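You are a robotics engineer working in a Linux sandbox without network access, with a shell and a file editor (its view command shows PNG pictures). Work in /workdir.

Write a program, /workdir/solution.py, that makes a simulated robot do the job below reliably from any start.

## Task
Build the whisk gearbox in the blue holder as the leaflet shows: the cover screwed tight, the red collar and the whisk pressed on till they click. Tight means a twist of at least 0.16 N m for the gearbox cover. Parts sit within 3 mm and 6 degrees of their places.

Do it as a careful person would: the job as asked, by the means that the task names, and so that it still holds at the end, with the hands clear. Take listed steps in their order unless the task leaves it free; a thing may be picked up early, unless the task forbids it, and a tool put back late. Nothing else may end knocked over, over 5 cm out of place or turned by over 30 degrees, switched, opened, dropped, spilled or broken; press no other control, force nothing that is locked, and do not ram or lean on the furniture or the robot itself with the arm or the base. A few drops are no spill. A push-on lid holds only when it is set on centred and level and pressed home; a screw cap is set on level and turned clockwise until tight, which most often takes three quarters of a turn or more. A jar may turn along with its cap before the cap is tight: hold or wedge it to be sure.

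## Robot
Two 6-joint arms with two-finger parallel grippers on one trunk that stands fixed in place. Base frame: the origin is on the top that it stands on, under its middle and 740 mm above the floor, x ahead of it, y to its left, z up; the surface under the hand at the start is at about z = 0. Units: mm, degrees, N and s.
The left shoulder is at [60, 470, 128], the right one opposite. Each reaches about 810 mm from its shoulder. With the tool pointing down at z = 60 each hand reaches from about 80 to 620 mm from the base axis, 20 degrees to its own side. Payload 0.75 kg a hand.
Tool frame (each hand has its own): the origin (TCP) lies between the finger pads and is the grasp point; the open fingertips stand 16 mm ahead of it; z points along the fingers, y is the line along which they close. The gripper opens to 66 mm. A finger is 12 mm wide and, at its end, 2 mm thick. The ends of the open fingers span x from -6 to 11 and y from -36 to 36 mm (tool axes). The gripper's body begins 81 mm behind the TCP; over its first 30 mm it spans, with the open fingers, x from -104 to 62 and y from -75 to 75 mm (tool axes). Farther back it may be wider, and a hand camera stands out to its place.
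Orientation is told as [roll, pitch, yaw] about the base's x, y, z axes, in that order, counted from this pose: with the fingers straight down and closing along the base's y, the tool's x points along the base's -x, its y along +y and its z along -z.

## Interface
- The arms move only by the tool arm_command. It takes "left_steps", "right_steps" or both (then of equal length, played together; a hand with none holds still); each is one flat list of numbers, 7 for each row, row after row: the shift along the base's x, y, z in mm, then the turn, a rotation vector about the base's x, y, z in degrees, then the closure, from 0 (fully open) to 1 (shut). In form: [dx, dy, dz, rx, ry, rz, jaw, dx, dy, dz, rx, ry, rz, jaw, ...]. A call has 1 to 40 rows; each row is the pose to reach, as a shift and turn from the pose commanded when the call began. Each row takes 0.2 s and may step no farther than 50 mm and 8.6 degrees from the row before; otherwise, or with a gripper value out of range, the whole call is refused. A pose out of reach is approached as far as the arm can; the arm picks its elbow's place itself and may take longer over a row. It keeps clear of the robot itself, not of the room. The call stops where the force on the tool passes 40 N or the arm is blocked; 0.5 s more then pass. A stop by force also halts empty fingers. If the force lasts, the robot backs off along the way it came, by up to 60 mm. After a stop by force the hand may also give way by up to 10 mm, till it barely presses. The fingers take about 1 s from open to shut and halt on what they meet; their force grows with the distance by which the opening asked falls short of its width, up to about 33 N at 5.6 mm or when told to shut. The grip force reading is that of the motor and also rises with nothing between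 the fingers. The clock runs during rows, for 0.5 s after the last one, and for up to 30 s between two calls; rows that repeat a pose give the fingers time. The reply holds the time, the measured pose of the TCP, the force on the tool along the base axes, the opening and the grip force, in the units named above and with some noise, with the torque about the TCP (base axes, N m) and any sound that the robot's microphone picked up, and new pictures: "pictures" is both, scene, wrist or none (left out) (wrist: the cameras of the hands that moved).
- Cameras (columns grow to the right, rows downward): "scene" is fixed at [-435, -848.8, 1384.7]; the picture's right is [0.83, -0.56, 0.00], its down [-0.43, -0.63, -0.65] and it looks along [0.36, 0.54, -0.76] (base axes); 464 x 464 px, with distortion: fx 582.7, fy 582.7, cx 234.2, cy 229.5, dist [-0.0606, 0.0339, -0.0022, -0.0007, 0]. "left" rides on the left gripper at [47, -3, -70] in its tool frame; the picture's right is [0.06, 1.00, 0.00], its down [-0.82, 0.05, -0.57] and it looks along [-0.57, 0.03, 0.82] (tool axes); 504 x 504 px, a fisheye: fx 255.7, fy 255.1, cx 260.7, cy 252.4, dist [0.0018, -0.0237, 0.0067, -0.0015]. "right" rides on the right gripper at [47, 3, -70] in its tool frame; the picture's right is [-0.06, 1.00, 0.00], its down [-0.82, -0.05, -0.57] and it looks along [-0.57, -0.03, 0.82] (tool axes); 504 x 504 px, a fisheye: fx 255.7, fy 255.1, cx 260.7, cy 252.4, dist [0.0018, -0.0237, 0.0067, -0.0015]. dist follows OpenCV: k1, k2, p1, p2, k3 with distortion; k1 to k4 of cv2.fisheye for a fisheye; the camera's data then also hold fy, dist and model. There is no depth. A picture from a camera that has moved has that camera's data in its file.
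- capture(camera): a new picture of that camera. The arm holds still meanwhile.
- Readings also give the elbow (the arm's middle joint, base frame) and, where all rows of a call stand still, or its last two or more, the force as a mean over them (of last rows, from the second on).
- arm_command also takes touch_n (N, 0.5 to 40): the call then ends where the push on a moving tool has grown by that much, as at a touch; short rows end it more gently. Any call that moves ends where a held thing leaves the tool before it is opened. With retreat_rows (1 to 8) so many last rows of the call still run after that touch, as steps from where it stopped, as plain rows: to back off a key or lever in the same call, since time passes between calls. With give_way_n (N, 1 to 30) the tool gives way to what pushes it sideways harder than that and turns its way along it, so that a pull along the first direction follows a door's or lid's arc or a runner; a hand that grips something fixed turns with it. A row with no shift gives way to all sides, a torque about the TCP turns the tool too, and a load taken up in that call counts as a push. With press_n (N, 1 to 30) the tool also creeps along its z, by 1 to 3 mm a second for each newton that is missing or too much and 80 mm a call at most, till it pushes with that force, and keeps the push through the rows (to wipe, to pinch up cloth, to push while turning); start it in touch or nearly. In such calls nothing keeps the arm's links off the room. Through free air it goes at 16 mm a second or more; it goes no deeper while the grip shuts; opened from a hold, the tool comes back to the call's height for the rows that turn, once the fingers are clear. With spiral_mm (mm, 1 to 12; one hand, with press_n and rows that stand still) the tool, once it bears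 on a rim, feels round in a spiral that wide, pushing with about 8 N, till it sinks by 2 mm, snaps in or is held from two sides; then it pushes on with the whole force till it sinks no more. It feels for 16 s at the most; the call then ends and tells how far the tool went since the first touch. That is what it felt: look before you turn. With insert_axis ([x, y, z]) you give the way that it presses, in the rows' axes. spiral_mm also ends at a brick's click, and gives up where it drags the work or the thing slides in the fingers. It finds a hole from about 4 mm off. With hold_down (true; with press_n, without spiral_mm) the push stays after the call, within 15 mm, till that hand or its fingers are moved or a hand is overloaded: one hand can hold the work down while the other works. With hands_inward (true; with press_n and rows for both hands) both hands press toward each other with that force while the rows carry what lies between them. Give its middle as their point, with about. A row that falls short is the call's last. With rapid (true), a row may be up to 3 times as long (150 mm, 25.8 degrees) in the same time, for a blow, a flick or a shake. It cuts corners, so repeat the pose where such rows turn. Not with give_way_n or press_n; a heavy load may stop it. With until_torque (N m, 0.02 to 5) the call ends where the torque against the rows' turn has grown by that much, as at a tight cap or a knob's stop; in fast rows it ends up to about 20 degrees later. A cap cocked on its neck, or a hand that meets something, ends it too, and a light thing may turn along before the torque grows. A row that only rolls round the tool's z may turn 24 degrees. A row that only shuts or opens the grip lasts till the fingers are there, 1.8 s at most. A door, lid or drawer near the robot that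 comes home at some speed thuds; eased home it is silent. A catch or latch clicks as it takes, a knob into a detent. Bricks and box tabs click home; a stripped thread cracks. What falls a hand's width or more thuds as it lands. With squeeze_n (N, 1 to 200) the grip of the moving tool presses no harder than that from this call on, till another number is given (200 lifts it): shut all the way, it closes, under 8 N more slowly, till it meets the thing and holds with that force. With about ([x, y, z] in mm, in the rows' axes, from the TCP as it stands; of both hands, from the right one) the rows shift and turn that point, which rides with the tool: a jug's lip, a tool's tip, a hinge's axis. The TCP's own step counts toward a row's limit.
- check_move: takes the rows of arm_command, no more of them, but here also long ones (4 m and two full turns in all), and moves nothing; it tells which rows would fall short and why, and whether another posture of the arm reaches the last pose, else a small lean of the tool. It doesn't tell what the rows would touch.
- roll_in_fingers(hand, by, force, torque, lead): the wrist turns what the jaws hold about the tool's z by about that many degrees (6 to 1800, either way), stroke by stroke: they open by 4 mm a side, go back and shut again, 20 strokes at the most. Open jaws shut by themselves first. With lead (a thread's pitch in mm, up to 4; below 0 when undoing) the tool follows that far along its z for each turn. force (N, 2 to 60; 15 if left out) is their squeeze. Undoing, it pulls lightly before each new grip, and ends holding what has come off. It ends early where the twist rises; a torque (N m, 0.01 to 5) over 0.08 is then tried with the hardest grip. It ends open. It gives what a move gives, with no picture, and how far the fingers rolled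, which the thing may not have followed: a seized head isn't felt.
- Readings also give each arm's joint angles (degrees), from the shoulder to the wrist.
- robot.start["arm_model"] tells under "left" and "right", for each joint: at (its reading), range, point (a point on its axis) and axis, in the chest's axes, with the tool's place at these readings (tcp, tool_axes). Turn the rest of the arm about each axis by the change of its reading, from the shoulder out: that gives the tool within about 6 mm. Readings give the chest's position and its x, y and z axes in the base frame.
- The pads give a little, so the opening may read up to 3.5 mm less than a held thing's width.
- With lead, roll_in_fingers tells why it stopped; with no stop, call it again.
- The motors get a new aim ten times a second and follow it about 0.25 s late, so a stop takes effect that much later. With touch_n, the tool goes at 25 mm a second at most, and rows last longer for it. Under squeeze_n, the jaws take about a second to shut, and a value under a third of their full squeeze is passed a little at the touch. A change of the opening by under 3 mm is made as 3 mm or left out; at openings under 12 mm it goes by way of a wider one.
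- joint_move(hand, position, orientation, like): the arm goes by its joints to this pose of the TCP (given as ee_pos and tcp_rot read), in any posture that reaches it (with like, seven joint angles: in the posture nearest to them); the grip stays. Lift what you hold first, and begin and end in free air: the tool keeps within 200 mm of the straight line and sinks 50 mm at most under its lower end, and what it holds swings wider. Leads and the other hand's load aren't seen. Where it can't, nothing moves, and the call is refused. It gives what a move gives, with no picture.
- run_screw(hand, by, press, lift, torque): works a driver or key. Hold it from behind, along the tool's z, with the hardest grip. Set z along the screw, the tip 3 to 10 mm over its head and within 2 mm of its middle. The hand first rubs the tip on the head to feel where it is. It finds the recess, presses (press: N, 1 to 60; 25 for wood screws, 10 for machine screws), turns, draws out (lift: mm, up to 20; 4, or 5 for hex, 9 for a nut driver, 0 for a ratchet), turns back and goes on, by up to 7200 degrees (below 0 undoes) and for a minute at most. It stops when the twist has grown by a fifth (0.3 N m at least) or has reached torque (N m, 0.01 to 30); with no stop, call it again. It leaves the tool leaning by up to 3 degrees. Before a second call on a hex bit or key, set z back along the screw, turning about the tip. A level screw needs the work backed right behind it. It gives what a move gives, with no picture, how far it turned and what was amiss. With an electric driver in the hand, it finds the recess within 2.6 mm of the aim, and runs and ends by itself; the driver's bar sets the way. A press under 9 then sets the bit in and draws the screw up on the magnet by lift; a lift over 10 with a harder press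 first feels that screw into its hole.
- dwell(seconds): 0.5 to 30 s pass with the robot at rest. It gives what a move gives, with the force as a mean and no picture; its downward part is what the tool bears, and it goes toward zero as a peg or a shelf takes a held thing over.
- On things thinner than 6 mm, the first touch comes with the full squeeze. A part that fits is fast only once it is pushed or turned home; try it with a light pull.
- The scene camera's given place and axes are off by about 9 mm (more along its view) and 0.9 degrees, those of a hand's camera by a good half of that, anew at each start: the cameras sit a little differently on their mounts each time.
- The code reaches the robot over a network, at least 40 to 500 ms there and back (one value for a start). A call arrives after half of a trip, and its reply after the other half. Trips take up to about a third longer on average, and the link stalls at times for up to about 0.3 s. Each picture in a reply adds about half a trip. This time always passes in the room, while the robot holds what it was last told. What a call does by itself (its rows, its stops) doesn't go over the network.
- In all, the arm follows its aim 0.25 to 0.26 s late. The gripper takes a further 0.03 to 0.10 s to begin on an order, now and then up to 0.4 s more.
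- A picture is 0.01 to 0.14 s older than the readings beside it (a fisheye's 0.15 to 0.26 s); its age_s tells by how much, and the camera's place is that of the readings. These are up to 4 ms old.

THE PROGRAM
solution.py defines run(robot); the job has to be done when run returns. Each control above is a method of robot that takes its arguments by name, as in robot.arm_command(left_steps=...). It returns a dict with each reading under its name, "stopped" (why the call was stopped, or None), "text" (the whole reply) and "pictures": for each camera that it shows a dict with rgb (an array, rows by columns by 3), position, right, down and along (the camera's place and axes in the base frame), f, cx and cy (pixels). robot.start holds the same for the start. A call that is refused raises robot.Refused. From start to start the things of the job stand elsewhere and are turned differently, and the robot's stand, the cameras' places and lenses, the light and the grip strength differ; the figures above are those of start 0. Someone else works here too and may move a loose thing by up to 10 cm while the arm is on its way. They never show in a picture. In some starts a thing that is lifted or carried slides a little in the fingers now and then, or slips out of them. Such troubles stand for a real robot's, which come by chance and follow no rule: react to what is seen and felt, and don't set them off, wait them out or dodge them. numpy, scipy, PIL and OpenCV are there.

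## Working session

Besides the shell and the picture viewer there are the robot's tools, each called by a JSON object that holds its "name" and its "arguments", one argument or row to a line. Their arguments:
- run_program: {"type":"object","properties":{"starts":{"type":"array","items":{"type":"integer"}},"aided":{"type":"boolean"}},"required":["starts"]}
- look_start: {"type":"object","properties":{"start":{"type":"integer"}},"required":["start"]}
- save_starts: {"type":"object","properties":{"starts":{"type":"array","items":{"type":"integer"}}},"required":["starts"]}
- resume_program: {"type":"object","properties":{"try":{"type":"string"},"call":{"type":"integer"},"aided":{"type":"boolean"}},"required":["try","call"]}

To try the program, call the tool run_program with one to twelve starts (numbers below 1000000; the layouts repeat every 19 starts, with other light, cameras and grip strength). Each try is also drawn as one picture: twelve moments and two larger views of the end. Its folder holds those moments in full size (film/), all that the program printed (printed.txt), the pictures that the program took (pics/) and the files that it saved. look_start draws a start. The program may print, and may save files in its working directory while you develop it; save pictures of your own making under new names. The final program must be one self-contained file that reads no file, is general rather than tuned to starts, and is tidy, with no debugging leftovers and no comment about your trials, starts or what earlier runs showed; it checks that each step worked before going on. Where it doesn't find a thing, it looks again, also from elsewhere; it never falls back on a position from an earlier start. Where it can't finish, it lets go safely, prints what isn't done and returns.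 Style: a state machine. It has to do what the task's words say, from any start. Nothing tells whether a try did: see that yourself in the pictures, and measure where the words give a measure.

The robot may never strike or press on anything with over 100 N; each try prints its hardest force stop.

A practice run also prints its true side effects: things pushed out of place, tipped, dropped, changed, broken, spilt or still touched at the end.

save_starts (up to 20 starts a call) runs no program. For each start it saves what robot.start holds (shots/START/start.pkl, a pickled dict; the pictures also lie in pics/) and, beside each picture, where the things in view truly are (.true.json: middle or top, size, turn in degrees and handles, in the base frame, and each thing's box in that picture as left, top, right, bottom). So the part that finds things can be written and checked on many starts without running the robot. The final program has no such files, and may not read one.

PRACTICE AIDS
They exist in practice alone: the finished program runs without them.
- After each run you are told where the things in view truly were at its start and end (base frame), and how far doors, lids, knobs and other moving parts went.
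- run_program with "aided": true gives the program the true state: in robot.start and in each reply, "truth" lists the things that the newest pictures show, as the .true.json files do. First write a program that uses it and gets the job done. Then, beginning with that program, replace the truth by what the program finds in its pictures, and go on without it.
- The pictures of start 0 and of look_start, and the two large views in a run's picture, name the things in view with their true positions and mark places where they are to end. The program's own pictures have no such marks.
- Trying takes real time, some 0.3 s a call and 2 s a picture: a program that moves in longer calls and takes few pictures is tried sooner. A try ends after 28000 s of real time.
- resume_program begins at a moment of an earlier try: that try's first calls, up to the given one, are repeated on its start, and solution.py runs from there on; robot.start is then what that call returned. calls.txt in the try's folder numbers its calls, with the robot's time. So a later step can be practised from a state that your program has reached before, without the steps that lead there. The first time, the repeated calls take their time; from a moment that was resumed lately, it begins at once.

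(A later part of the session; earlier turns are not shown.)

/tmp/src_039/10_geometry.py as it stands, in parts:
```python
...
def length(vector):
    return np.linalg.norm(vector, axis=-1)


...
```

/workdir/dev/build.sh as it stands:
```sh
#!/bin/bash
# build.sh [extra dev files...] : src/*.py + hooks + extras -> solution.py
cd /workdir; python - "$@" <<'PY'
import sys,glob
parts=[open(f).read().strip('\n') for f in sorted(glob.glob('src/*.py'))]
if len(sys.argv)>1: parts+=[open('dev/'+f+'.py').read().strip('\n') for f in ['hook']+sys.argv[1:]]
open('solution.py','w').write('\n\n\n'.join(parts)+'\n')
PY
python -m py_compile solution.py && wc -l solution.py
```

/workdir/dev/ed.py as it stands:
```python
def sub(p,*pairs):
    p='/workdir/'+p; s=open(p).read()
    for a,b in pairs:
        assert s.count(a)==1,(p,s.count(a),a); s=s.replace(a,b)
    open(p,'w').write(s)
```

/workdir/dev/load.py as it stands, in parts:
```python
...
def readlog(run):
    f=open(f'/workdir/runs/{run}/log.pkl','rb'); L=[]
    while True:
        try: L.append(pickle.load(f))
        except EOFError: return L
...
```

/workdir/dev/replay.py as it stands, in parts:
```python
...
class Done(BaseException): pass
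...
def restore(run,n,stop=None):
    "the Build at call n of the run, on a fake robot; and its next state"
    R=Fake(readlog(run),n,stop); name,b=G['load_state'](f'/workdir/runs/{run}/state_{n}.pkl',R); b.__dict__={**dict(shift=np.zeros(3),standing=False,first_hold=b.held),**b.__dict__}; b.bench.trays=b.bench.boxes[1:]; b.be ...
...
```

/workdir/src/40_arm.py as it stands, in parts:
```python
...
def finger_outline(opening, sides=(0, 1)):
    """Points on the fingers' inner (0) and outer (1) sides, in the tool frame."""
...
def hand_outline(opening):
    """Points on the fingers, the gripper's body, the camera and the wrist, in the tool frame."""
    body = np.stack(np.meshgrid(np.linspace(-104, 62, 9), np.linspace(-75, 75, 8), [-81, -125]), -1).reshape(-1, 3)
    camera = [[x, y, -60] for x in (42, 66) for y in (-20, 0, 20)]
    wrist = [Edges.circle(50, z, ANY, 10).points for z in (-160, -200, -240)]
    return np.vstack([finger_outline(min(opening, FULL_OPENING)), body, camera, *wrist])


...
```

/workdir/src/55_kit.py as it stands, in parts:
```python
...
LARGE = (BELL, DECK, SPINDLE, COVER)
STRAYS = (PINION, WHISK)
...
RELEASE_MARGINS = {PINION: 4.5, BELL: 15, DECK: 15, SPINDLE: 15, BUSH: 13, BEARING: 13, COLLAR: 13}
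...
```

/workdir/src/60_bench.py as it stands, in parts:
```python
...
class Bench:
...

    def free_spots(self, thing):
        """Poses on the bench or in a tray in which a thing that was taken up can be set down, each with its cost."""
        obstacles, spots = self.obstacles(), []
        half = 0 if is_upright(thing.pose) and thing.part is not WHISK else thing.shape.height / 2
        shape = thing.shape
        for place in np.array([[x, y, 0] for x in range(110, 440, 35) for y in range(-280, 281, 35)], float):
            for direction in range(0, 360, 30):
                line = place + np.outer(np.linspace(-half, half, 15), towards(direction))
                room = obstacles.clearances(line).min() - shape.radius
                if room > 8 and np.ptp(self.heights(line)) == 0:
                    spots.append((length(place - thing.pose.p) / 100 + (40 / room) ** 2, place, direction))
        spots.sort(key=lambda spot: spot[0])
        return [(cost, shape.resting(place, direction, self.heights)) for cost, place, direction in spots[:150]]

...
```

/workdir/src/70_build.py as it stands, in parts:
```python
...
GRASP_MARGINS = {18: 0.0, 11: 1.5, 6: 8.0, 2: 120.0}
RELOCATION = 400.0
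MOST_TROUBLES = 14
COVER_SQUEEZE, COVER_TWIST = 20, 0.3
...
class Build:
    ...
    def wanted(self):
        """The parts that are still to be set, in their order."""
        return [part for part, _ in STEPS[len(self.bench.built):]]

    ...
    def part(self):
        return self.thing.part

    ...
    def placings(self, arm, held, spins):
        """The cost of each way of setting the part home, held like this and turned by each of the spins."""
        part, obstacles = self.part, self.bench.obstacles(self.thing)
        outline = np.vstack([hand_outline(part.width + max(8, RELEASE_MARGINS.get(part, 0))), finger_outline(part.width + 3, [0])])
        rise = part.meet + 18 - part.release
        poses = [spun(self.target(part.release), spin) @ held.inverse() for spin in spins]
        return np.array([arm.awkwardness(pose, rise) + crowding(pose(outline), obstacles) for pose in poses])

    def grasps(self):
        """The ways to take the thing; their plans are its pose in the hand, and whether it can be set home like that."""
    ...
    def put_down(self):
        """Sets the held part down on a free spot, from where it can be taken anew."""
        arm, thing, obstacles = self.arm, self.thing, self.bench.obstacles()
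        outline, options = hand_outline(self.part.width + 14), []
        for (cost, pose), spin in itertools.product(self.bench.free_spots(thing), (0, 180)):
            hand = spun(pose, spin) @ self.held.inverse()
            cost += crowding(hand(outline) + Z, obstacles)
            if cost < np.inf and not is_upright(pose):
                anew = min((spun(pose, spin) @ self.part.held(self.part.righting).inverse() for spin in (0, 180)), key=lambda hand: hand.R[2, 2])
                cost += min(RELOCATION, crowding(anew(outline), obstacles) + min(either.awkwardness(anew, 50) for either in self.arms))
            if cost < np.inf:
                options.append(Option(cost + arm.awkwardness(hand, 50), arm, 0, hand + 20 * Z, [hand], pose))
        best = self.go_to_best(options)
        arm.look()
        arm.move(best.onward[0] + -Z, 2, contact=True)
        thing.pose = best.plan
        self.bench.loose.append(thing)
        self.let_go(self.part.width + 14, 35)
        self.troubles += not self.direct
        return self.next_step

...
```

```bash
cd /workdir; export OMP_NUM_THREADS=1 OPENBLAS_NUM_THREADS=1; grep -n "put_down" runs/041_start156/out.txt | head -30; sed 's/outline=np.vstack(.*\[0\])\]); rise/outline=hand_outline(part.width+max(8,RELEASE_MARGINS.get(part,0))); rise/' /tmp/t18.py > /tmp/t18b.py; grep -n "^outline" /tmp/t18b.py; python /tmp/t18b.py 041_start170 60 | head -18; grep -n "def finger_outline" -A22 src/*.py
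```

```text
6:  37 t 127.0 put_down   wire whisk   r op 27.5 F[ 1.5  1.  -5.2] lean12 at[320.  -99.2   4.5] lying90  
17:  59 t 187.1 put_down   brass pinion r op 26.0 F[ 1.4  1.3 -5.8] lean11 at[ 355. -140.    0.]  
35: 106 t 278.4 put_down   white planet l op 27.0 F[ 0.2 -0.4 -5.6] lean0 at[215. 245.   4.]  
39: 117 t 298.7 put_down   white planet l op 26.9 F[-0.4 -0.2 -4.9] lean1 at[215. 245.   4.]  
43: 128 t 321.2 put_down   white planet l op 26.8 F[ 1.8 -0.8 -4.7] lean0 at[215. 245.   4.]  
47: 139 t 344.5 put_down   white planet l op 27.0 F[-0.1 -0.5 -4.7] lean0 at[215. 245.   4.]  
51: 150 t 366.4 put_down   white planet l op 26.8 F[ 0.7 -0.9 -5.8] lean0 at[215. 245.   4.]  
55: 161 t 386.8 put_down   white planet l op 26.8 F[-0.1  0.  -6.3] lean1 at[180. 210.   4.]  
59: 172 t 408.8 put_down   white planet l op 26.8 F[ 0.5 -1.  -5.6] lean0 at[180. 210.   4.]  
63: 183 t 432.2 put_down   white planet l op 27.1 F[ 0.2 -0.3 -5.7] lean1 at[180. 210.   4.]  
67: 194 t 454.0 put_down   white planet l op 27.4 F[-0.2 -0.6 -5.6] lean0 at[180. 175.   4.]  
106: 286 t 644.4 put_down   black planet l op 26.9 F[-0.2 -0.9 -5.8] lean0 at[215. 210.   4.]  
6:outline=hand_outline(part.width+max(8,RELEASE_MARGINS.get(part,0))); rise=part.meet+18-part.release
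holder [152.7   9.6   0. ] 0.004476554664131388 target [146.4  20.5   0. ] [('wire whisk', [210.0, -79.0, 5.0])]
left bias [-0.4 -0.   0.3  1.2 -1.3  1.2]
  0 0 []
  12 3 [(10003, -165, 4, 69, -4.4), (10003, -150, 4, 69, -5.9), (10004, -180, 5, 69, -4.9)]
  -12 5 [(10000, 0, 1, 69, -4.8), (10001, -15, 2, 69, -3.3), (10001, 15, 2, 69, -4.5)]
  24 9 [(49, 135, 7, 69, 1.6), (10000, -135, 1, 69, -3.0), (10000, -120, 1, 69, -2.8)]
  -24 9 [(72, -45, 1, 69, 1.1), (9999, -30, 0, 69, -0.9), (10000, -15, 1, 69, -3.9)]
  38 9 [(75, 135, 13, 69, 1.3), (10001, -150, 2, 69, -3.8), (10001, -135, 2, 69, -3.1)]
  -38 9 [(187, -45, 12, 70, 0.4), (9999, -15, 0, 69, -4.1), (10000, -30, 1, 69, -2.1)]
right bias [-0.1 -0.5  0.5  1.3 -1.5 -0.9]
  0 0 []
  12 0 []
  -12 3 [(10003, -15, 4, 69, -3.3), (10003, 0, 4, 69, -4.8), (10004, -30, 5, 69, -0.7)]
  24 7 [(30, 120, 1, 13, 2.1), (43, 135, 1, 69, 1.6), (10001, 150, 2, 69, -0.4)]
  -24 9 [(64, -60, 3, 70, 0.8), (73, -45, 2, 69, 1.1), (10000, -15, 1, 69, -3.9)]
  38 7 [(49, 120, 1, 70, 1.3), (64, 135, 2, 69, 1.3), (10001, 105, 2, 70, -1.5)]
  -38 7 [(177, -45, 2, 70, 0.4), (701, -60, 2, 70, -0.2), (10000, -30, 1, 69, -2.1)]
9 1 [(0, np.float64(65.0), 55.0), (1, np.float64(120.0), 45.0), (2, np.float64(600.0), 28.0), (3, np.float64(30.0), 105.0), (4, np.float64(190.0), 85.0), (5, np.float64(60.0), 85.0), (6, np.float64(30.0), 105.0), (7, np.float64(190.0), 85.0), (8, np.float64(60.0), 85.0), (9, np.float64(270.0), 0.0), (10, np.float64(20.0), 0.0), (11, np.float64(6.0), 0.0), (12, np.float64(27.0), 30.0), (13, np.float64(36.0), 25.649999618530273), (14, np.float64(46.0), 2.0), (15, np.float64(46.0), 2.0), (16, np.float64(46.0), 2.0), (17, np.float64(39.0), 0.0), (18, np.float64(39.0), 0.0), (19, np.float64(39.0), 0.0), (20, np.float64(18.0), 0.0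), (21, np.float64(17.0), 0.0)]
src/40_arm.py:15:def finger_outline(opening, sides=(0, 1)):
src/40_arm.py-16-    """Points on the fingers' inner (0) and outer (1) sides, in the tool frame."""
src/40_arm.py-17-    z = np.r_[np.arange(16, -20, -4), np.arange(-24, -81, -8)]
src/40_arm.py-18-    levels = [-81, -45, -15, 0, 16]
src/40_arm.py-19-    rear, front, thickness = (np.interp(z, levels, sizes) for sizes in
src/40_arm.py-20-                              ([-30, -23, -12.5, -7, -1], [30, 21, 15, 12, 9.3], [42, 33, 16, 9, 2.5]))
src/40_arm.py-21-    return np.vstack([np.stack([x, finger * (opening / 2 + side * thickness), z], 1)
src/40_arm.py-22-                      for finger in (1, -1) for x in (rear, (rear + front) / 2, front) for side in sides])
src/40_arm.py-23-
src/40_arm.py-24-
src/40_arm.py-25-def hand_outline(opening):
src/40_arm.py-26-    """Points on the fingers, the gripper's body, the camera and the wrist, in the tool frame."""
src/40_arm.py-27-    body = np.stack(np.meshgrid(np.linspace(-104, 62, 9), np.linspace(-75, 75, 8), [-81, -125]), -1).reshape(-1, 3)
src/40_arm.py-28-    camera = [[x, y, -60] for x in (42, 66) for y in (-20, 0, 20)]
src/40_arm.py-29-    wrist = [Edges.circle(50, z, ANY, 10).points for z in (-160, -200, -240)]
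src/40_arm.py-30-    return np.vstack([finger_outline(min(opening, FULL_OPENING)), body, camera, *wrist])
src/40_arm.py-31-
src/40_arm.py-32-
src/40_arm.py-33-class Arm:
src/40_arm.py-34-    """Moves one hand to true poses, allowing for the arm's errors and its joints' friction."""
src/40_arm.py-35-
src/40_arm.py-36-    MOST_ROWS, MOST_INWARD_SWING, CRUISE = 40, 75.0, 85.0
src/40_arm.py-37-    DEGREES_PER_NM = np.array([0.15, 0.15, 0.15, 0.3, 0.2, 0.5])
```

```bash
cd /workdir; grep -c "put_down" runs/039_*/out.txt runs/040_*/out.txt runs/041_*/out.txt; for r in 039_start113 040_start137 041_start156; do echo $r; grep -n "put_down\|approach" runs/$r/out.txt | cut -c1-170 | head -50; done
```

```text
runs/039_start112/out.txt:5
runs/039_start113/out.txt:0
runs/039_start114/out.txt:0
runs/039_start115/out.txt:0
runs/039_start116/out.txt:14
runs/039_start117/out.txt:0
runs/039_start118/out.txt:4
runs/039_start119/out.txt:0
runs/039_start120/out.txt:0
runs/039_start122/out.txt:5
runs/039_start125/out.txt:1
runs/039_start129/out.txt:1
runs/040_start135/out.txt:0
runs/040_start137/out.txt:4
runs/040_start140/out.txt:1
runs/040_start141/out.txt:0
runs/040_start142/out.txt:2
runs/040_start143/out.txt:0
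runs/040_start144/out.txt:1
runs/040_start145/out.txt:0
runs/040_start146/out.txt:1
runs/040_start147/out.txt:0
runs/040_start149/out.txt:0
runs/040_start150/out.txt:0
runs/041_start152/out.txt:0
runs/041_start153/out.txt:0
runs/041_start154/out.txt:0
runs/041_start155/out.txt:0
runs/041_start156/out.txt:12
runs/041_start157/out.txt:0
runs/041_start158/out.txt:0
runs/041_start160/out.txt:2
runs/041_start162/out.txt:0
runs/041_start167/out.txt:1
runs/041_start169/out.txt:0
runs/041_start170/out.txt:15
039_start113
3:  24 t  97.2 approach   brass pinion l op 18.4 F[ 1.4 -1.5  2.4] lean37 at[313.8  57.5  -0.2] presence0.78 
10:  39 t 127.0 approach   white planet l op 31.1 F[ 0.9 -1.4  3.4] lean12 at[153.7 152.9   4. ] presence0.93 
17:  54 t 158.4 approach   white planet l op 31.5 F[ 1.3 -0.1  4.2] lean24 at[147.6 217.1   4. ] presence0.94 
30:77 TROUBLE in approach the white planet gear is not where it was seen presence0.00 NO
32:  78 t 209.3 approach   white planet l op 31.5 F[-0.2 -0.3  3.4] lean23 at[137.1 287.1   4. ]  
34:  82 t 224.4 approach   white planet l op 31.0 F[ 0.9 -1.   4. ] lean24 at[150.6 205.9   4. ] presence0.94 
41: 100 t 258.9 approach   yellow bell  r op 63.0 F[0.8 0.7 3. ] lean12 at[ 116.6 -177.5    4. ] presence0.90 
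48: 113 t 288.0 approach   pin deck     r op 65.9 F[0.6 1.5 3.5] lean12 at[  95.4 -275.3    4. ] presence0.66 
55: 130 t 323.3 approach   black planet l op 31.3 F[ 1.5 -1.4  3.6] lean12 at[215.1 160.6   4. ] presence0.83 
62: 144 t 353.8 approach   black planet l op 31.5 F[ 0.6 -0.4  2.9] lean24 at[208.9 225.1   4. ] presence0.84 
69:164 TROUBLE in approach the arm falls short
71: 167 t 408.1 approach   black planet l op 31.5 F[ 1.  -1.5  4.5] lean24 at[202.3 289.3   4. ] presence0.84 
78: 183 t 442.3 approach   spindle gear r op 63.0 F[-3.2 -6.6  0. ] lean12 at[ 210.7 -198.2    4. ] presence0.55 
85: 199 t 478.0 approach   brass bush   l op 33.5 F[0.6 0.2 2.6] lean12 at[264.2 297.2   4. ] presence0.72 
92: 214 t 512.3 approach   spindle bear l op 41.0 F[ 1.6 -2.   4.1] lean12 at[270.3 231.2   3.9] presence0.45 
99: 232 t 547.4 approach   gearbox cove r op 66.0 F[0.7 1.3 3.4] lean12 at[ 188.3 -296.2    3.9] presence0.91 
118: 297 t 754.8 approach   nose collar  l op 47.0 F[ 1.2 -1.1  3.1] lean13 at[277.  166.6   4. ] presence0.80 
127: 319 t 807.2 approach   wire whisk   r op 24.8 F[1.6 2.3 3.7] lean6 at[214.3 -83.2   3.2] lying91 presence0.53 
040_start137
3:  22 t  97.5 approach   wire whisk   r op 30.9 F[ -6.8 -10.7  -1.2] lean24 at[228.9 -51.8  27.8] lying18 presence0.41 
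6:  31 t 120.7 put_down   wire whisk   r op 27.6 F[ 1.3  3.1 -4.9] lean11 at[320.  -99.2   4.5] lying90  
7:  33 t 130.4 approach   brass pinion r op 30.6 F[1.  0.1 3. ] lean12 at[219.9 -55.9  -1.8] presence0.76 
11:  38 t 140.1 approach   brass pinion r op 30.6 F[ 0.2  1.2 -5.1] lean12 at[220.3 -55.9  -2.8]  
14:  44 t 163.1 approach   brass pinion r op 18.2 F[0.4 1.3 3.4] lean13 at[220.2 -56.5  -1.4] presence0.79 
17:  56 t 191.1 put_down   brass pinion r op 26.1 F[-0.2  0.4 -5.5] lean12 at[ 180. -105.    0.]  
18:  58 t 203.3 approach   brass pinion r op 30.2 F[0.3 0.2 3.8] lean37 at[ 180.6 -109.1    1.2] presence0.59 
25:  80 t 247.0 approach   white planet l op 30.9 F[ 0.3 -0.9  3.7] lean12 at[182.4 172.3   4. ] presence0.93 
32:  94 t 279.8 approach   white planet l op 30.9 F[ 0.1 -0.8  4.8] lean0 at[192.7 236.2   4. ] presence0.93 
35: 103 t 301.1 put_down   white planet l op 26.9 F[-0.8 -0.6 -4.4] lean1 at[180. 175.   4.]  
36: 107 t 312.4 approach   white planet r op 30.9 F[0.  1.3 2.4] lean38 at[179.8 177.4   4. ] presence0.89 
43: 126 t 355.6 approach   white planet l op 30.9 F[-0.2 -1.2  4. ] lean24 at[201.9 300.    4. ] presence0.61 
50: 141 t 395.1 approach   yellow bell  r op 63.4 F[1.  1.4 3.5] lean24 at[ 167.  -210.5    4. ] presence0.96 
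57: 157 t 433.9 approach   pin deck     r op 65.9 F[ 0.6 -1.2  3.1] lean11 at[ 147.9 -308.6    4. ] presence0.79 
64: 175 t 476.3 approach   black planet l op 30.8 F[0.2 0.1 4.1] lean12 at[243.3 162.    4. ] presence0.89 
71: 189 t 509.1 approach   black planet l op 30.9 F[ 0.9 -0.8  4.7] lean0 at[252.9 227.6   4. ] presence0.90 
74: 198 t 528.4 put_down   black planet l op 26.8 F[-1.2 -1.1 -5.7] lean0 at[215. 210.   4.]  
75: 202 t 539.8 approach   black planet r op 30.9 F[ -5.1 -14.6   2.3] lean37 at[214.8 210.8   4. ] presence0.71 
82: 224 t 587.6 approach   black planet l op 30.8 F[-0.2 -1.1  4.8] lean25 at[264.  291.7   4. ] presence0.16 
89: 239 t 626.1 approach   spindle gear r op 63.2 F[-2.9 -5.1  0.5] lean12 at[ 259.8 -228.4    3.9] presence0.81 
96:255 TROUBLE in approach the brass bush is not where it was seen presence0.00 NO
98: 256 t 667.2 approach   brass bush   l op 32.8 F[ 0.6 -0.7  3.3] lean12 at[320.8 281.5   4. ]  
100: 260 t 679.8 approach   brass bush   l op 32.8 F[ 0.4 -0.4  3.1] lean11 at[281.9 312.3   4.1] presence0.95 
107: 274 t 718.1 approach   spindle bear l op 41.0 F[ 0.1 -1.4  2.8] lean12 at[314.2 217.5   3.9] presence0.84 
114: 293 t 760.9 approach   gearbox cove r op 66.0 F[0.6 0.4 3.6] lean24 at[ 241.4 -326.5    3.8] presence0.92 
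132: 359 t 981.0 approach   nose collar  l op 47.1 F[ 0.5 -1.2  3.1] lean13 at[304.9 153.9   4. ] presence0.96 
141: 384 t1038.6 approach   wire whisk   r op 30.9 F[-4.2 -9.5 -0.2] lean12 at[ 322.4 -102.9    4.1] lying85 presence0.53 
041_start156
3:  28 t 106.3 approach   wire whisk   r op 31.0 F[ -5.9 -10.6  -1.2] lean24 at[230.  -53.8  28.4] lying18 presence0.48 
6:  37 t 127.0 put_down   wire whisk   r op 27.5 F[ 1.5  1.  -5.2] lean12 at[320.  -99.2   4.5] lying90  
7:  39 t 136.8 approach   brass pinion r op 22.6 F[0.7 2.2 3.3] lean25 at[218.4 -57.6  -2.3] presence0.67 
11:  44 t 145.5 approach   brass pinion r op 22.6 F[ 1.8  0.6 -5.2] lean24 at[217.1 -57.9  -2.9]  
14:  50 t 166.6 approach   brass pinion r op 18.1 F[-0.1  1.9  2.7] lean12 at[220.6 -57.8  -1.3] presence0.84 
17:  59 t 187.1 put_down   brass pinion r op 26.0 F[ 1.4  1.3 -5.8] lean11 at[ 355. -140.    0.]  
18:  61 t 197.5 approach   brass pinion r op 30.0 F[1.1 0.2 3.5] lean37 at[ 354.1 -141.     0.3] presence0.74 
25:  82 t 234.0 approach   white planet l op 31.0 F[ 0.9 -1.3  3.4] lean12 at[182.6 171.6   4. ] presence0.94 
32:  96 t 261.0 approach   white planet l op 31.0 F[ 0.7 -1.5  2. ] lean0 at[192.8 236.3   4. ] presence0.93 
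35: 106 t 278.4 put_down   white planet l op 27.0 F[ 0.2 -0.4 -5.6] lean0 at[215. 245.   4.]  
36: 108 t 282.9 approach   white planet l op 31.0 F[ 1.1 -0.9  4.1] lean0 at[214.2 245.    4. ] presence0.92 
39: 117 t 298.7 put_down   white planet l op 26.9 F[-0.4 -0.2 -4.9] lean1 at[215. 245.   4.]  
40: 119 t 303.9 approach   white planet l op 31.0 F[ 1.4 -0.7  3. ] lean0 at[214.5 245.    4. ] presence0.93 
43: 128 t 321.2 put_down   white planet l op 26.8 F[ 1.8 -0.8 -4.7] lean0 at[215. 245.   4.]  
44: 130 t 327.1 approach   white planet l op 30.8 F[ 0.7 -0.8  3.7] lean0 at[214.4 244.    4. ] presence0.94 
47: 139 t 344.5 put_down   white planet l op 27.0 F[-0.1 -0.5 -4.7] lean0 at[215. 245.   4.]  
48: 141 t 348.8 approach   white planet l op 31.0 F[ 0.6 -0.5  2.5] lean0 at[214.7 245.2   4. ] presence0.93 
51: 150 t 366.4 put_down   white planet l op 26.8 F[ 0.7 -0.9 -5.8] lean0 at[215. 245.   4.]  
52: 152 t 370.4 approach   white planet l op 30.8 F[ 0.5 -0.1  3.6] lean0 at[214.1 245.    4. ] presence0.93 
55: 161 t 386.8 put_down   white planet l op 26.8 F[-0.1  0.  -6.3] lean1 at[180. 210.   4.]  
56: 163 t 392.2 approach   white planet l op 30.8 F[ 0.  -0.2  3.3] lean0 at[180.  209.7   4. ] presence0.95 
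59: 172 t 408.8 put_down   white planet l op 26.8 F[ 0.5 -1.  -5.6] lean0 at[180. 210.   4.]  
60: 174 t 413.5 approach   white planet l op 30.8 F[-0.3 -1.1  3.5] lean0 at[179.3 209.2   4. ] presence0.95 
63: 183 t 432.2 put_down   white planet l op 27.1 F[ 0.2 -0.3 -5.7] lean1 at[180. 210.   4.]  
64: 185 t 436.9 approach   white planet l op 31.1 F[ 0.8 -0.2  3.7] lean0 at[180.1 209.6   4. ] presence0.95 
67: 194 t 454.0 put_down   white planet l op 27.4 F[-0.2 -0.6 -5.6] lean0 at[180. 175.   4.]  
68: 198 t 464.2 approach   white planet r op 31.0 F[0.  0.4 2.8] lean38 at[180.3 176.8   4. ] presence0.89 
75: 219 t 503.5 approach   white planet l op 31.4 F[-0.4 -1.1  3.4] lean25 at[204.2 299.3   4. ] presence0.86 
82: 234 t 537.0 approach   yellow bell  r op 62.4 F[ 0.  -0.1  2.5] lean24 at[ 166.2 -211.6    4. ] presence0.89 
89: 247 t 566.1 approach   pin deck     r op 65.9 F[0.7 0.3 3.5] lean12 at[ 148.1 -309.4    4. ] presence0.66 
96: 263 t 600.8 approach   black planet l op 31.2 F[-0.5 -1.   2.8] lean12 at[244.1 161.7   4.1] presence0.83 
103: 277 t 628.1 approach   black planet l op 30.8 F[ 1.5 -1.1  3.4] lean1 at[253.7 227.    4. ] presence0.89 
106: 286 t 644.4 put_down   black planet l op 26.9 F[-0.2 -0.9 -5.8] lean0 at[215. 210.   4.]  
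107: 290 t 654.3 approach   black planet r op 30.6 F[ -4.6 -15.    1.3] lean37 at[215.6 212.    4. ] presence0.60 
114: 312 t 695.3 approach   black planet l op 31.0 F[0.3 0.7 2.3] lean24 at[263.5 291.1   4.1] presence0.37 
121: 328 t 729.1 approach   spindle gear r op 63.1 F[-4.5 -5.9  0.4] lean12 at[ 260.1 -229.3    3.9] presence0.80 
128: 345 t 762.9 approach   brass bush   l op 32.8 F[ 1.8 -0.8  2.5] lean12 at[323.4 281.8   4.1] presence0.65 
135: 361 t 797.4 approach   spindle bear l op 40.8 F[ 1.5 -1.2  3.3] lean12 at[314.6 216.9   3.9] presence0.57 
142: 377 t 829.7 approach   gearbox cove r op 65.9 F[1.5 0.  3.7] lean24 at[ 241.7 -327.4    3.8] presence0.96 
161: 444 t1039.8 approach   nose collar  l op 47.0 F[ 1.1 -1.8  3.4] lean12 at[305.  153.1   4.1] presence0.91 
170: 468 t1088.1 approach   wire whisk   r op 31.0 F[ -5.1 -11.   -1.4] lean12 at[ 321.6 -100.8    4.4] lying85 presence0.54 
```

```bash
cd /workdir; export OMP_NUM_THREADS=1 OPENBLAS_NUM_THREADS=1
python - <<'E'
import sys; sys.path.insert(0,'dev')
from ed import sub
sub('src/60_bench.py',
 ('''    def free_spots(self, thing):
        """Poses on the bench or in a tray in which a thing that was taken up can be set down, each with its cost."""''',
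  '''    def free_spots(self, thing, near):
        """Poses on the bench or in a tray, near the given place, in which a held thing can be set down, each with its cost."""'''),
 ("spots.append((length(place - thing.pose.p) / 100","spots.append((length(place - near) / 100"))
sub('src/70_build.py',
 ("RELOCATION = 400.0\n","RELOCATION, HANDOVER = 400.0, np.array([320.0, 0.0, 0.0])\n"),
 ('''        outline = np.vstack([hand_outline(part.width + max(8, RELEASE_MARGINS.get(part, 0))), finger_outline(part.width + 3, [0])])
''','''        outline = hand_outline(part.width + max(8, RELEASE_MARGINS.get(part, 0)))
        if part in LARGE:
            outline = np.vstack([outline, finger_outline(part.width + 3, [0])])
'''),
 ('''        """Sets the held part down on a free spot, from where it can be taken anew."""
        arm, thing, obstacles = self.arm, self.thing, self.bench.obstacles()
        outline, options = hand_outline(self.part.width + 14), []
        for (cost, pose), spin in itertools.product(self.bench.free_spots(thing), (0, 180)):''',
  '''        """Sets the held part down on a free spot, from where it can be taken anew, if need be by the other hand."""
        arm, thing, obstacles = self.arm, self.thing, self.bench.obstacles()
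        outline, options = hand_outline(self.part.width + 14), []
        near = thing.pose.p if self.direct or self.part in STRAYS else HANDOVER
        for (cost, pose), spin in itertools.product(self.bench.free_spots(thing, near), (0, 180)):'''))
E
grep -n "free_spots" src/*.py dev/*.py; cat dev/dry.py; cat dev/smoke.py; ls /tmp/sv
```

```text
src/60_bench.py:98:    def free_spots(self, thing, near):
src/70_build.py:276:        for (cost, pose), spin in itertools.product(self.bench.free_spots(thing, near), (0, 180)):
"dry.py LAYOUT... : plans the whole job on true positions with a perfect arm and no vision"
import sys; sys.path.insert(0,'/workdir/dev')
from replay import *
import re
import time,types,traceback
np.set_printoptions(precision=0)
def truth(n):
    T = {}
    for f in sorted(glob.glob(f'/workdir/shots/{n % 19}/pics/*.true.json')):
        for t in json.load(open(f))['things']:
            if all(length(np.array(t['centre']) - u['centre']) > 5 for u in T.get(t['name'], [])): T.setdefault(t['name'], []).append(t)
    return T
class R:
    class Refused(Exception): pass
    def check_move(s,**k): return {'text':''}
def follow(self,poses,*a,**k):
    q=self.true_joints
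    for p in poses:
        q=self.chain.solve(p,q)
        if q is None: raise Trouble('unreachable')
        self.least=min(getattr(self,'least',99),q[4])
    self.joints=q; self.reply['stopped']='torque' if 'until_torque' in k and B.turned>1000 else None
    if self.reply['stopped']: self.joints=self.chain.solve(B.stroke[0],B.arm.chain.reach(B.stroke[0]))
    if k.get('push',0)>11: self.bench.clicked=True
    if self.asked_opening>0: self.opening=self.asked_opening
    self.aims=self.joints
def stand(self,*a,**k): self.opening=self.asked_opening or (B.part.width if B.wanted and not (B.bench.built and not B.bench.built[-1].done) else 57)
Arm.follow=follow; Arm.stand=stand
Arm.look=lambda self,**k: types.SimpleNamespace(pose=self.tool@self.eye.in_tool(),without=lambda *a:None,tool=self.tool)
Whisk.crown=lambda *a: None
Bench.confirm=lambda *a: True; Bench.shift_of=lambda *a: 0; Bench.showing=lambda *a: 1
def measure_hold(self,view,anew=False):
    axis = unit(self.held.R[:, 2] * [1, 0, 1]); axes=np.array([np.cross(Y, axis), Y, axis]).T
    if self.part is not DECK: self.held=Pose(self.held.p,axes)
Build.measure_hold=measure_hold
_best=Build.go_to_best
def best(self,options):
    o=_best(self,options); self.cost=o.cost; self.op=o.opening; return o
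Build.go_to_best=best
def setup(run):
    global B
    old,V=pickle.load(open(f'/tmp/sv/{run}.pkl','rb')); old.robot=Bench().robot; old.trays=old.boxes[1:]; old.survey([p for p,_ in STEPS],V)
    r=R(); r.start=pickle.load(open(f'/workdir/runs/{run}/log.pkl','rb'))[2]; B=b=Build(r); be=b.bench
    for f,g in zip([be.holder]+be.boxes,[old.holder]+old.boxes):
        if g.known: f.put(g.pose)
    be.leaflet,be.loose=old.leaflet,old.loose
    return b,None
def dry(n,prep=None,only=None):
    b,T=setup(n); t0=time.time(); out=[]; be=b.bench; be.surveyed=True
    if prep: prep(b)
    state=b.approach
    while state:
        name=state.__name__
        if name=='search': out.append(f'SEARCH {b.wanted[0].name}'); break
        try: state=state()
        except Trouble as t: out.append(f'[{name}: {t}]'); state=b.recover(t) if b.troubles<2 else None; continue
        lean=np.degrees(np.arccos(min(1,-b.arm.tool.R[2,2])))
        if name=='approach' and hasattr(b,'cost'): out.append(f' {b.part.name[:2]}{b.part.name.split()[1][:2]}:{b.arm.side[0]}{b.cost:.0f}'+(f'/{lean:.0f}°' if lean>5 else '')+(f'/m{b.op-b.part.width:.0f}' if b.op-b.part.width<18 else ''))
        if name in('put_down','reach_cover','reach_top') or (name=='carry' and b.part is WHISK): out.append(f' {name}:{b.arm.side[0]}{b.cost:.0f}/{lean:.0f}°')
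        if only and len(be.built)>=only: break
    print(n,''.join(out),'| j4',[round(getattr(a,'least',99)) for a in b.arms],f'{time.time()-t0:.0f}s',flush=True)
if __name__=='__main__':
    for n in sys.argv[1:]:
        try: dry(n)
        except Exception: print(n,traceback.format_exc())
"smoke.py RUN : runs every saved state of a run once with the present code, to catch exceptions"
import sys; sys.path.insert(0,'/workdir/dev')
from replay import *
import traceback,time
run=sys.argv[1]; L=readlog(run); seen={}
for n in sorted(int(f.split('_')[-1][:-4]) for f in glob.glob(f'/workdir/runs/{run}/state_*.pkl')):
    R=Fake(L,n); name,b=G['load_state'](f'/workdir/runs/{run}/state_{n}.pkl',R); b.bench.trays=b.bench.boxes[1:]
    key=(name,b.thing and b.part.name)
    if key in seen or name=='survey': continue
    seen[key]=1; t0=time.time()
    try:
        with contextlib.redirect_stdout(io.StringIO()): getattr(b,name)()
    except (Done,Trouble) as e:
        if isinstance(e,Trouble): print(n,key,'trouble',e)
    except Exception: print(n,key); traceback.print_exc()
    if time.time()-t0>3: print(n,key,'slow',round(time.time()-t0,1))
print('ok',len(seen))
032_start8.pkl
037_start100.pkl
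037_start101.pkl
037_start102.pkl
037_start103.pkl
037_start104.pkl
037_start105.pkl
037_start106.pkl
037_start107.pkl
037_start108.pkl
037_start109.pkl
037_start110.pkl
037_start111.pkl
040_start137.pkl
040_start141.pkl
040_start150.pkl
```

```bash
cd /workdir; export OMP_NUM_THREADS=1 OPENBLAS_NUM_THREADS=1; cat > /tmp/t19.py <<'E'
import sys; sys.path.insert(0,'/workdir/dev')
from replay import *
import time
run=sys.argv[1]; L=readlog(run); shown=set()
for n in sorted(int(f.split('_')[-1][:-4]) for f in glob.glob(f'/workdir/runs/{run}/state_*.pkl')):
    b,state=restore(run,n)
    if state.__name__!='put_down' or b.part in shown or b.direct: continue
    shown.add(b.part); got=[]
    def best(options):
        got.append(min(options,key=lambda o:o.cost)); raise Done()
    b.go_to_best=best; t0=time.time()
    try: b.put_down()
    except Done: pass
    o=got[0]; print(run,n,b.part.name,o.arm.side,'spot',o.plan.p,round(o.cost,1),round(time.time()-t0,1),'s')
    if b.part is not b.wanted[0]: continue
    b.thing.pose=o.plan; b.bench.loose.append(b.thing); b.arm.load=None
    g=sorted(b.grasps(),key=lambda o:o.cost)
    for side in ('left','right'):
        print('   ',side,[(round(o.cost),bool(o.plan[1])) for o in g if o.arm.side==side and o.cost<np.inf][:3])
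E
(for r in 041_start170 041_start156; do python /tmp/t19.py $r; done) & (for r in 040_start142 039_start112 039_start122; do python /tmp/t19.py $r; done); wait
```

```text
041_start170 66 white planet gear left spot [390. 280.   0.] 8.5 1.0 s
    left [(65, True), (66, True), (66, True)]
    right []
039_start112 60 brass pinion left spot [ 384.  -164.6    6.3] 33.9 0.9 s
    left [(464, False), (472, False), (480, False)]
    right [(86, True), (112, True), (112, True)]
041_start156 31 wire whisk right spot [320.  -99.2   4.5] 16.0 0.4 s
041_start156 53 brass pinion right spot [ 180. -105.    0.] 3.6 0.9 s
    left [(62, True), (64, True), (65, True)]
    right [(46, True), (47, True), (54, True)]
041_start156 100 white planet gear left spot [180. 175.   4.] 6.2 1.1 s
    left [(59, True), (59, True), (59, True)]
    right [(67, True), (68, True), (91, True)]
041_start156 280 black planet gear left spot [215. 210.   4.] 4.4 1.3 s
    left [(59, True), (59, True), (59, True)]
    right [(81, True), (203, True)]
```

```bash
cd /workdir; export OMP_NUM_THREADS=1 OPENBLAS_NUM_THREADS=1; (timeout 170 python dev/dry.py 040_start137 &  timeout 170 python dev/smoke.py 040_start142; wait) 2>&1 | tail -20
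```

```text
20 ('approach', None) trouble the brass pinion is not where it was seen
20 ('approach', None) slow 6.4
27 ('inspect', 'brass pinion') slow 3.3
29 ('approach', 'brass pinion') slow 4.2
263 ('carry', 'spindle bearing') trouble the arm falls short
ok 95
The gearbox is built.
040_start137  wiwh:r411/24° put_down:r14/11° brpi:r447/12°/m11 put_down:r3/12° brpi:r47/38° whpl:l20/12° whpl:l59/24° whpl:l47/24° yebe:r19/12° pide:r18/12° blpl:l23/12° blpl:l59/24° blpl:l48/24° spge:r18/12° brbu:l24/12° spbe:l10/12° geco:r10/12° reach_cover:l15/24° noco:l11/12° reach_top:l8/24° wiwh:r11/11° carry:r5/70° reach_top:r6/24° | j4 [31, 40] 57s
```

```bash
cd /workdir; export OMP_NUM_THREADS=1 OPENBLAS_NUM_THREADS=1; python - <<'E'
import sys; sys.path.insert(0,'dev')
from ed import sub
sub('src/70_build.py',
 ("RELOCATION, HANDOVER = 400.0, np.array([320.0, 0.0, 0.0])\n","RELOCATION = 400.0\n"),
 ('''        """Sets the held part down on a free spot, from where it can be taken anew, if need be by the other hand."""''',
  '''        """Sets the held part down on a free spot, from where it can be taken anew; if need be, nearer to the other hand."""'''),
 ("near = thing.pose.p if self.direct or self.part in STRAYS else HANDOVER","near = thing.pose.p * [1, 1 if self.direct or self.part in STRAYS else 0.3, 1]"))
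E
(python /tmp/t19.py 041_start170) & (python /tmp/t19.py 041_start156); wait
```

```text
041_start170 66 white planet gear left spot [145. 210.   4.] 4.9 1.0 s
    left [(59, True), (59, True), (59, True)]
    right []
041_start156 31 wire whisk right spot [320.  -99.2   4.5] 16.0 0.3 s
041_start156 53 brass pinion right spot [ 180. -105.    0.] 3.6 1.1 s
    left [(62, True), (64, True), (65, True)]
    right [(46, True), (47, True), (54, True)]
041_start156 100 white planet gear left spot [180. 175.   4.] 5.0 1.0 s
    left [(59, True), (59, True), (59, True)]
    right [(67, True), (68, True), (91, True)]
041_start156 280 black planet gear left spot [215. 210.   4.] 3.5 1.1 s
    left [(59, True), (59, True), (59, True)]
    right [(81, True), (203, True)]
```

```bash
cd /workdir; dev/build.sh; grep -n -i "trial\|debug\|truth\|open(\|pickle\|print(\|layout\|earlier\|TODO" solution.py; head -40 solution.py; python -m pyflakes solution.py 2>/dev/null | head; awk 'length>140' solution.py | wc -l; cp solution.py /workdir/clean_042.py
```

```text
2104 solution.py
2066:        print('Trouble:', trouble)
2097:                print('Trouble:', trouble)
2100:        print('Not done: ' + ', '.join(left) if left else 'The gearbox is built.')
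"""Builds the whisk gearbox in the blue holder, in the order of the leaflet.

The arms' readings are some millimetres and degrees off, so every picture of a hand camera is
also used to calibrate that arm against the fingers, the holder and the trays. Lengths are in
mm and angles in degrees.
"""
import collections
import contextlib
import copy
import functools
import itertools

import cv2
import numpy as np

RAD = np.pi / 180
X, Y, Z = np.eye(3)


def turn(vector):
    """The rotation matrix of a rotation vector."""
    return cv2.Rodrigues(np.asarray(vector, float) * RAD)[0]


def turn_vector(matrix):
    return cv2.Rodrigues(np.ascontiguousarray(matrix))[0].ravel() / RAD


def tool_axes(yaw, pitch=0.0, roll=0.0):
    """The tool's axes for an orientation as the robot tells it."""
    return turn(yaw * Z) @ turn(pitch * Y) @ turn(roll * X) @ np.diag([-1.0, 1.0, -1.0])


def unit(vector):
    return vector / (np.linalg.norm(vector, axis=-1, keepdims=True) + 1e-12)


def length(vector):
    return np.linalg.norm(vector, axis=-1)

1
```

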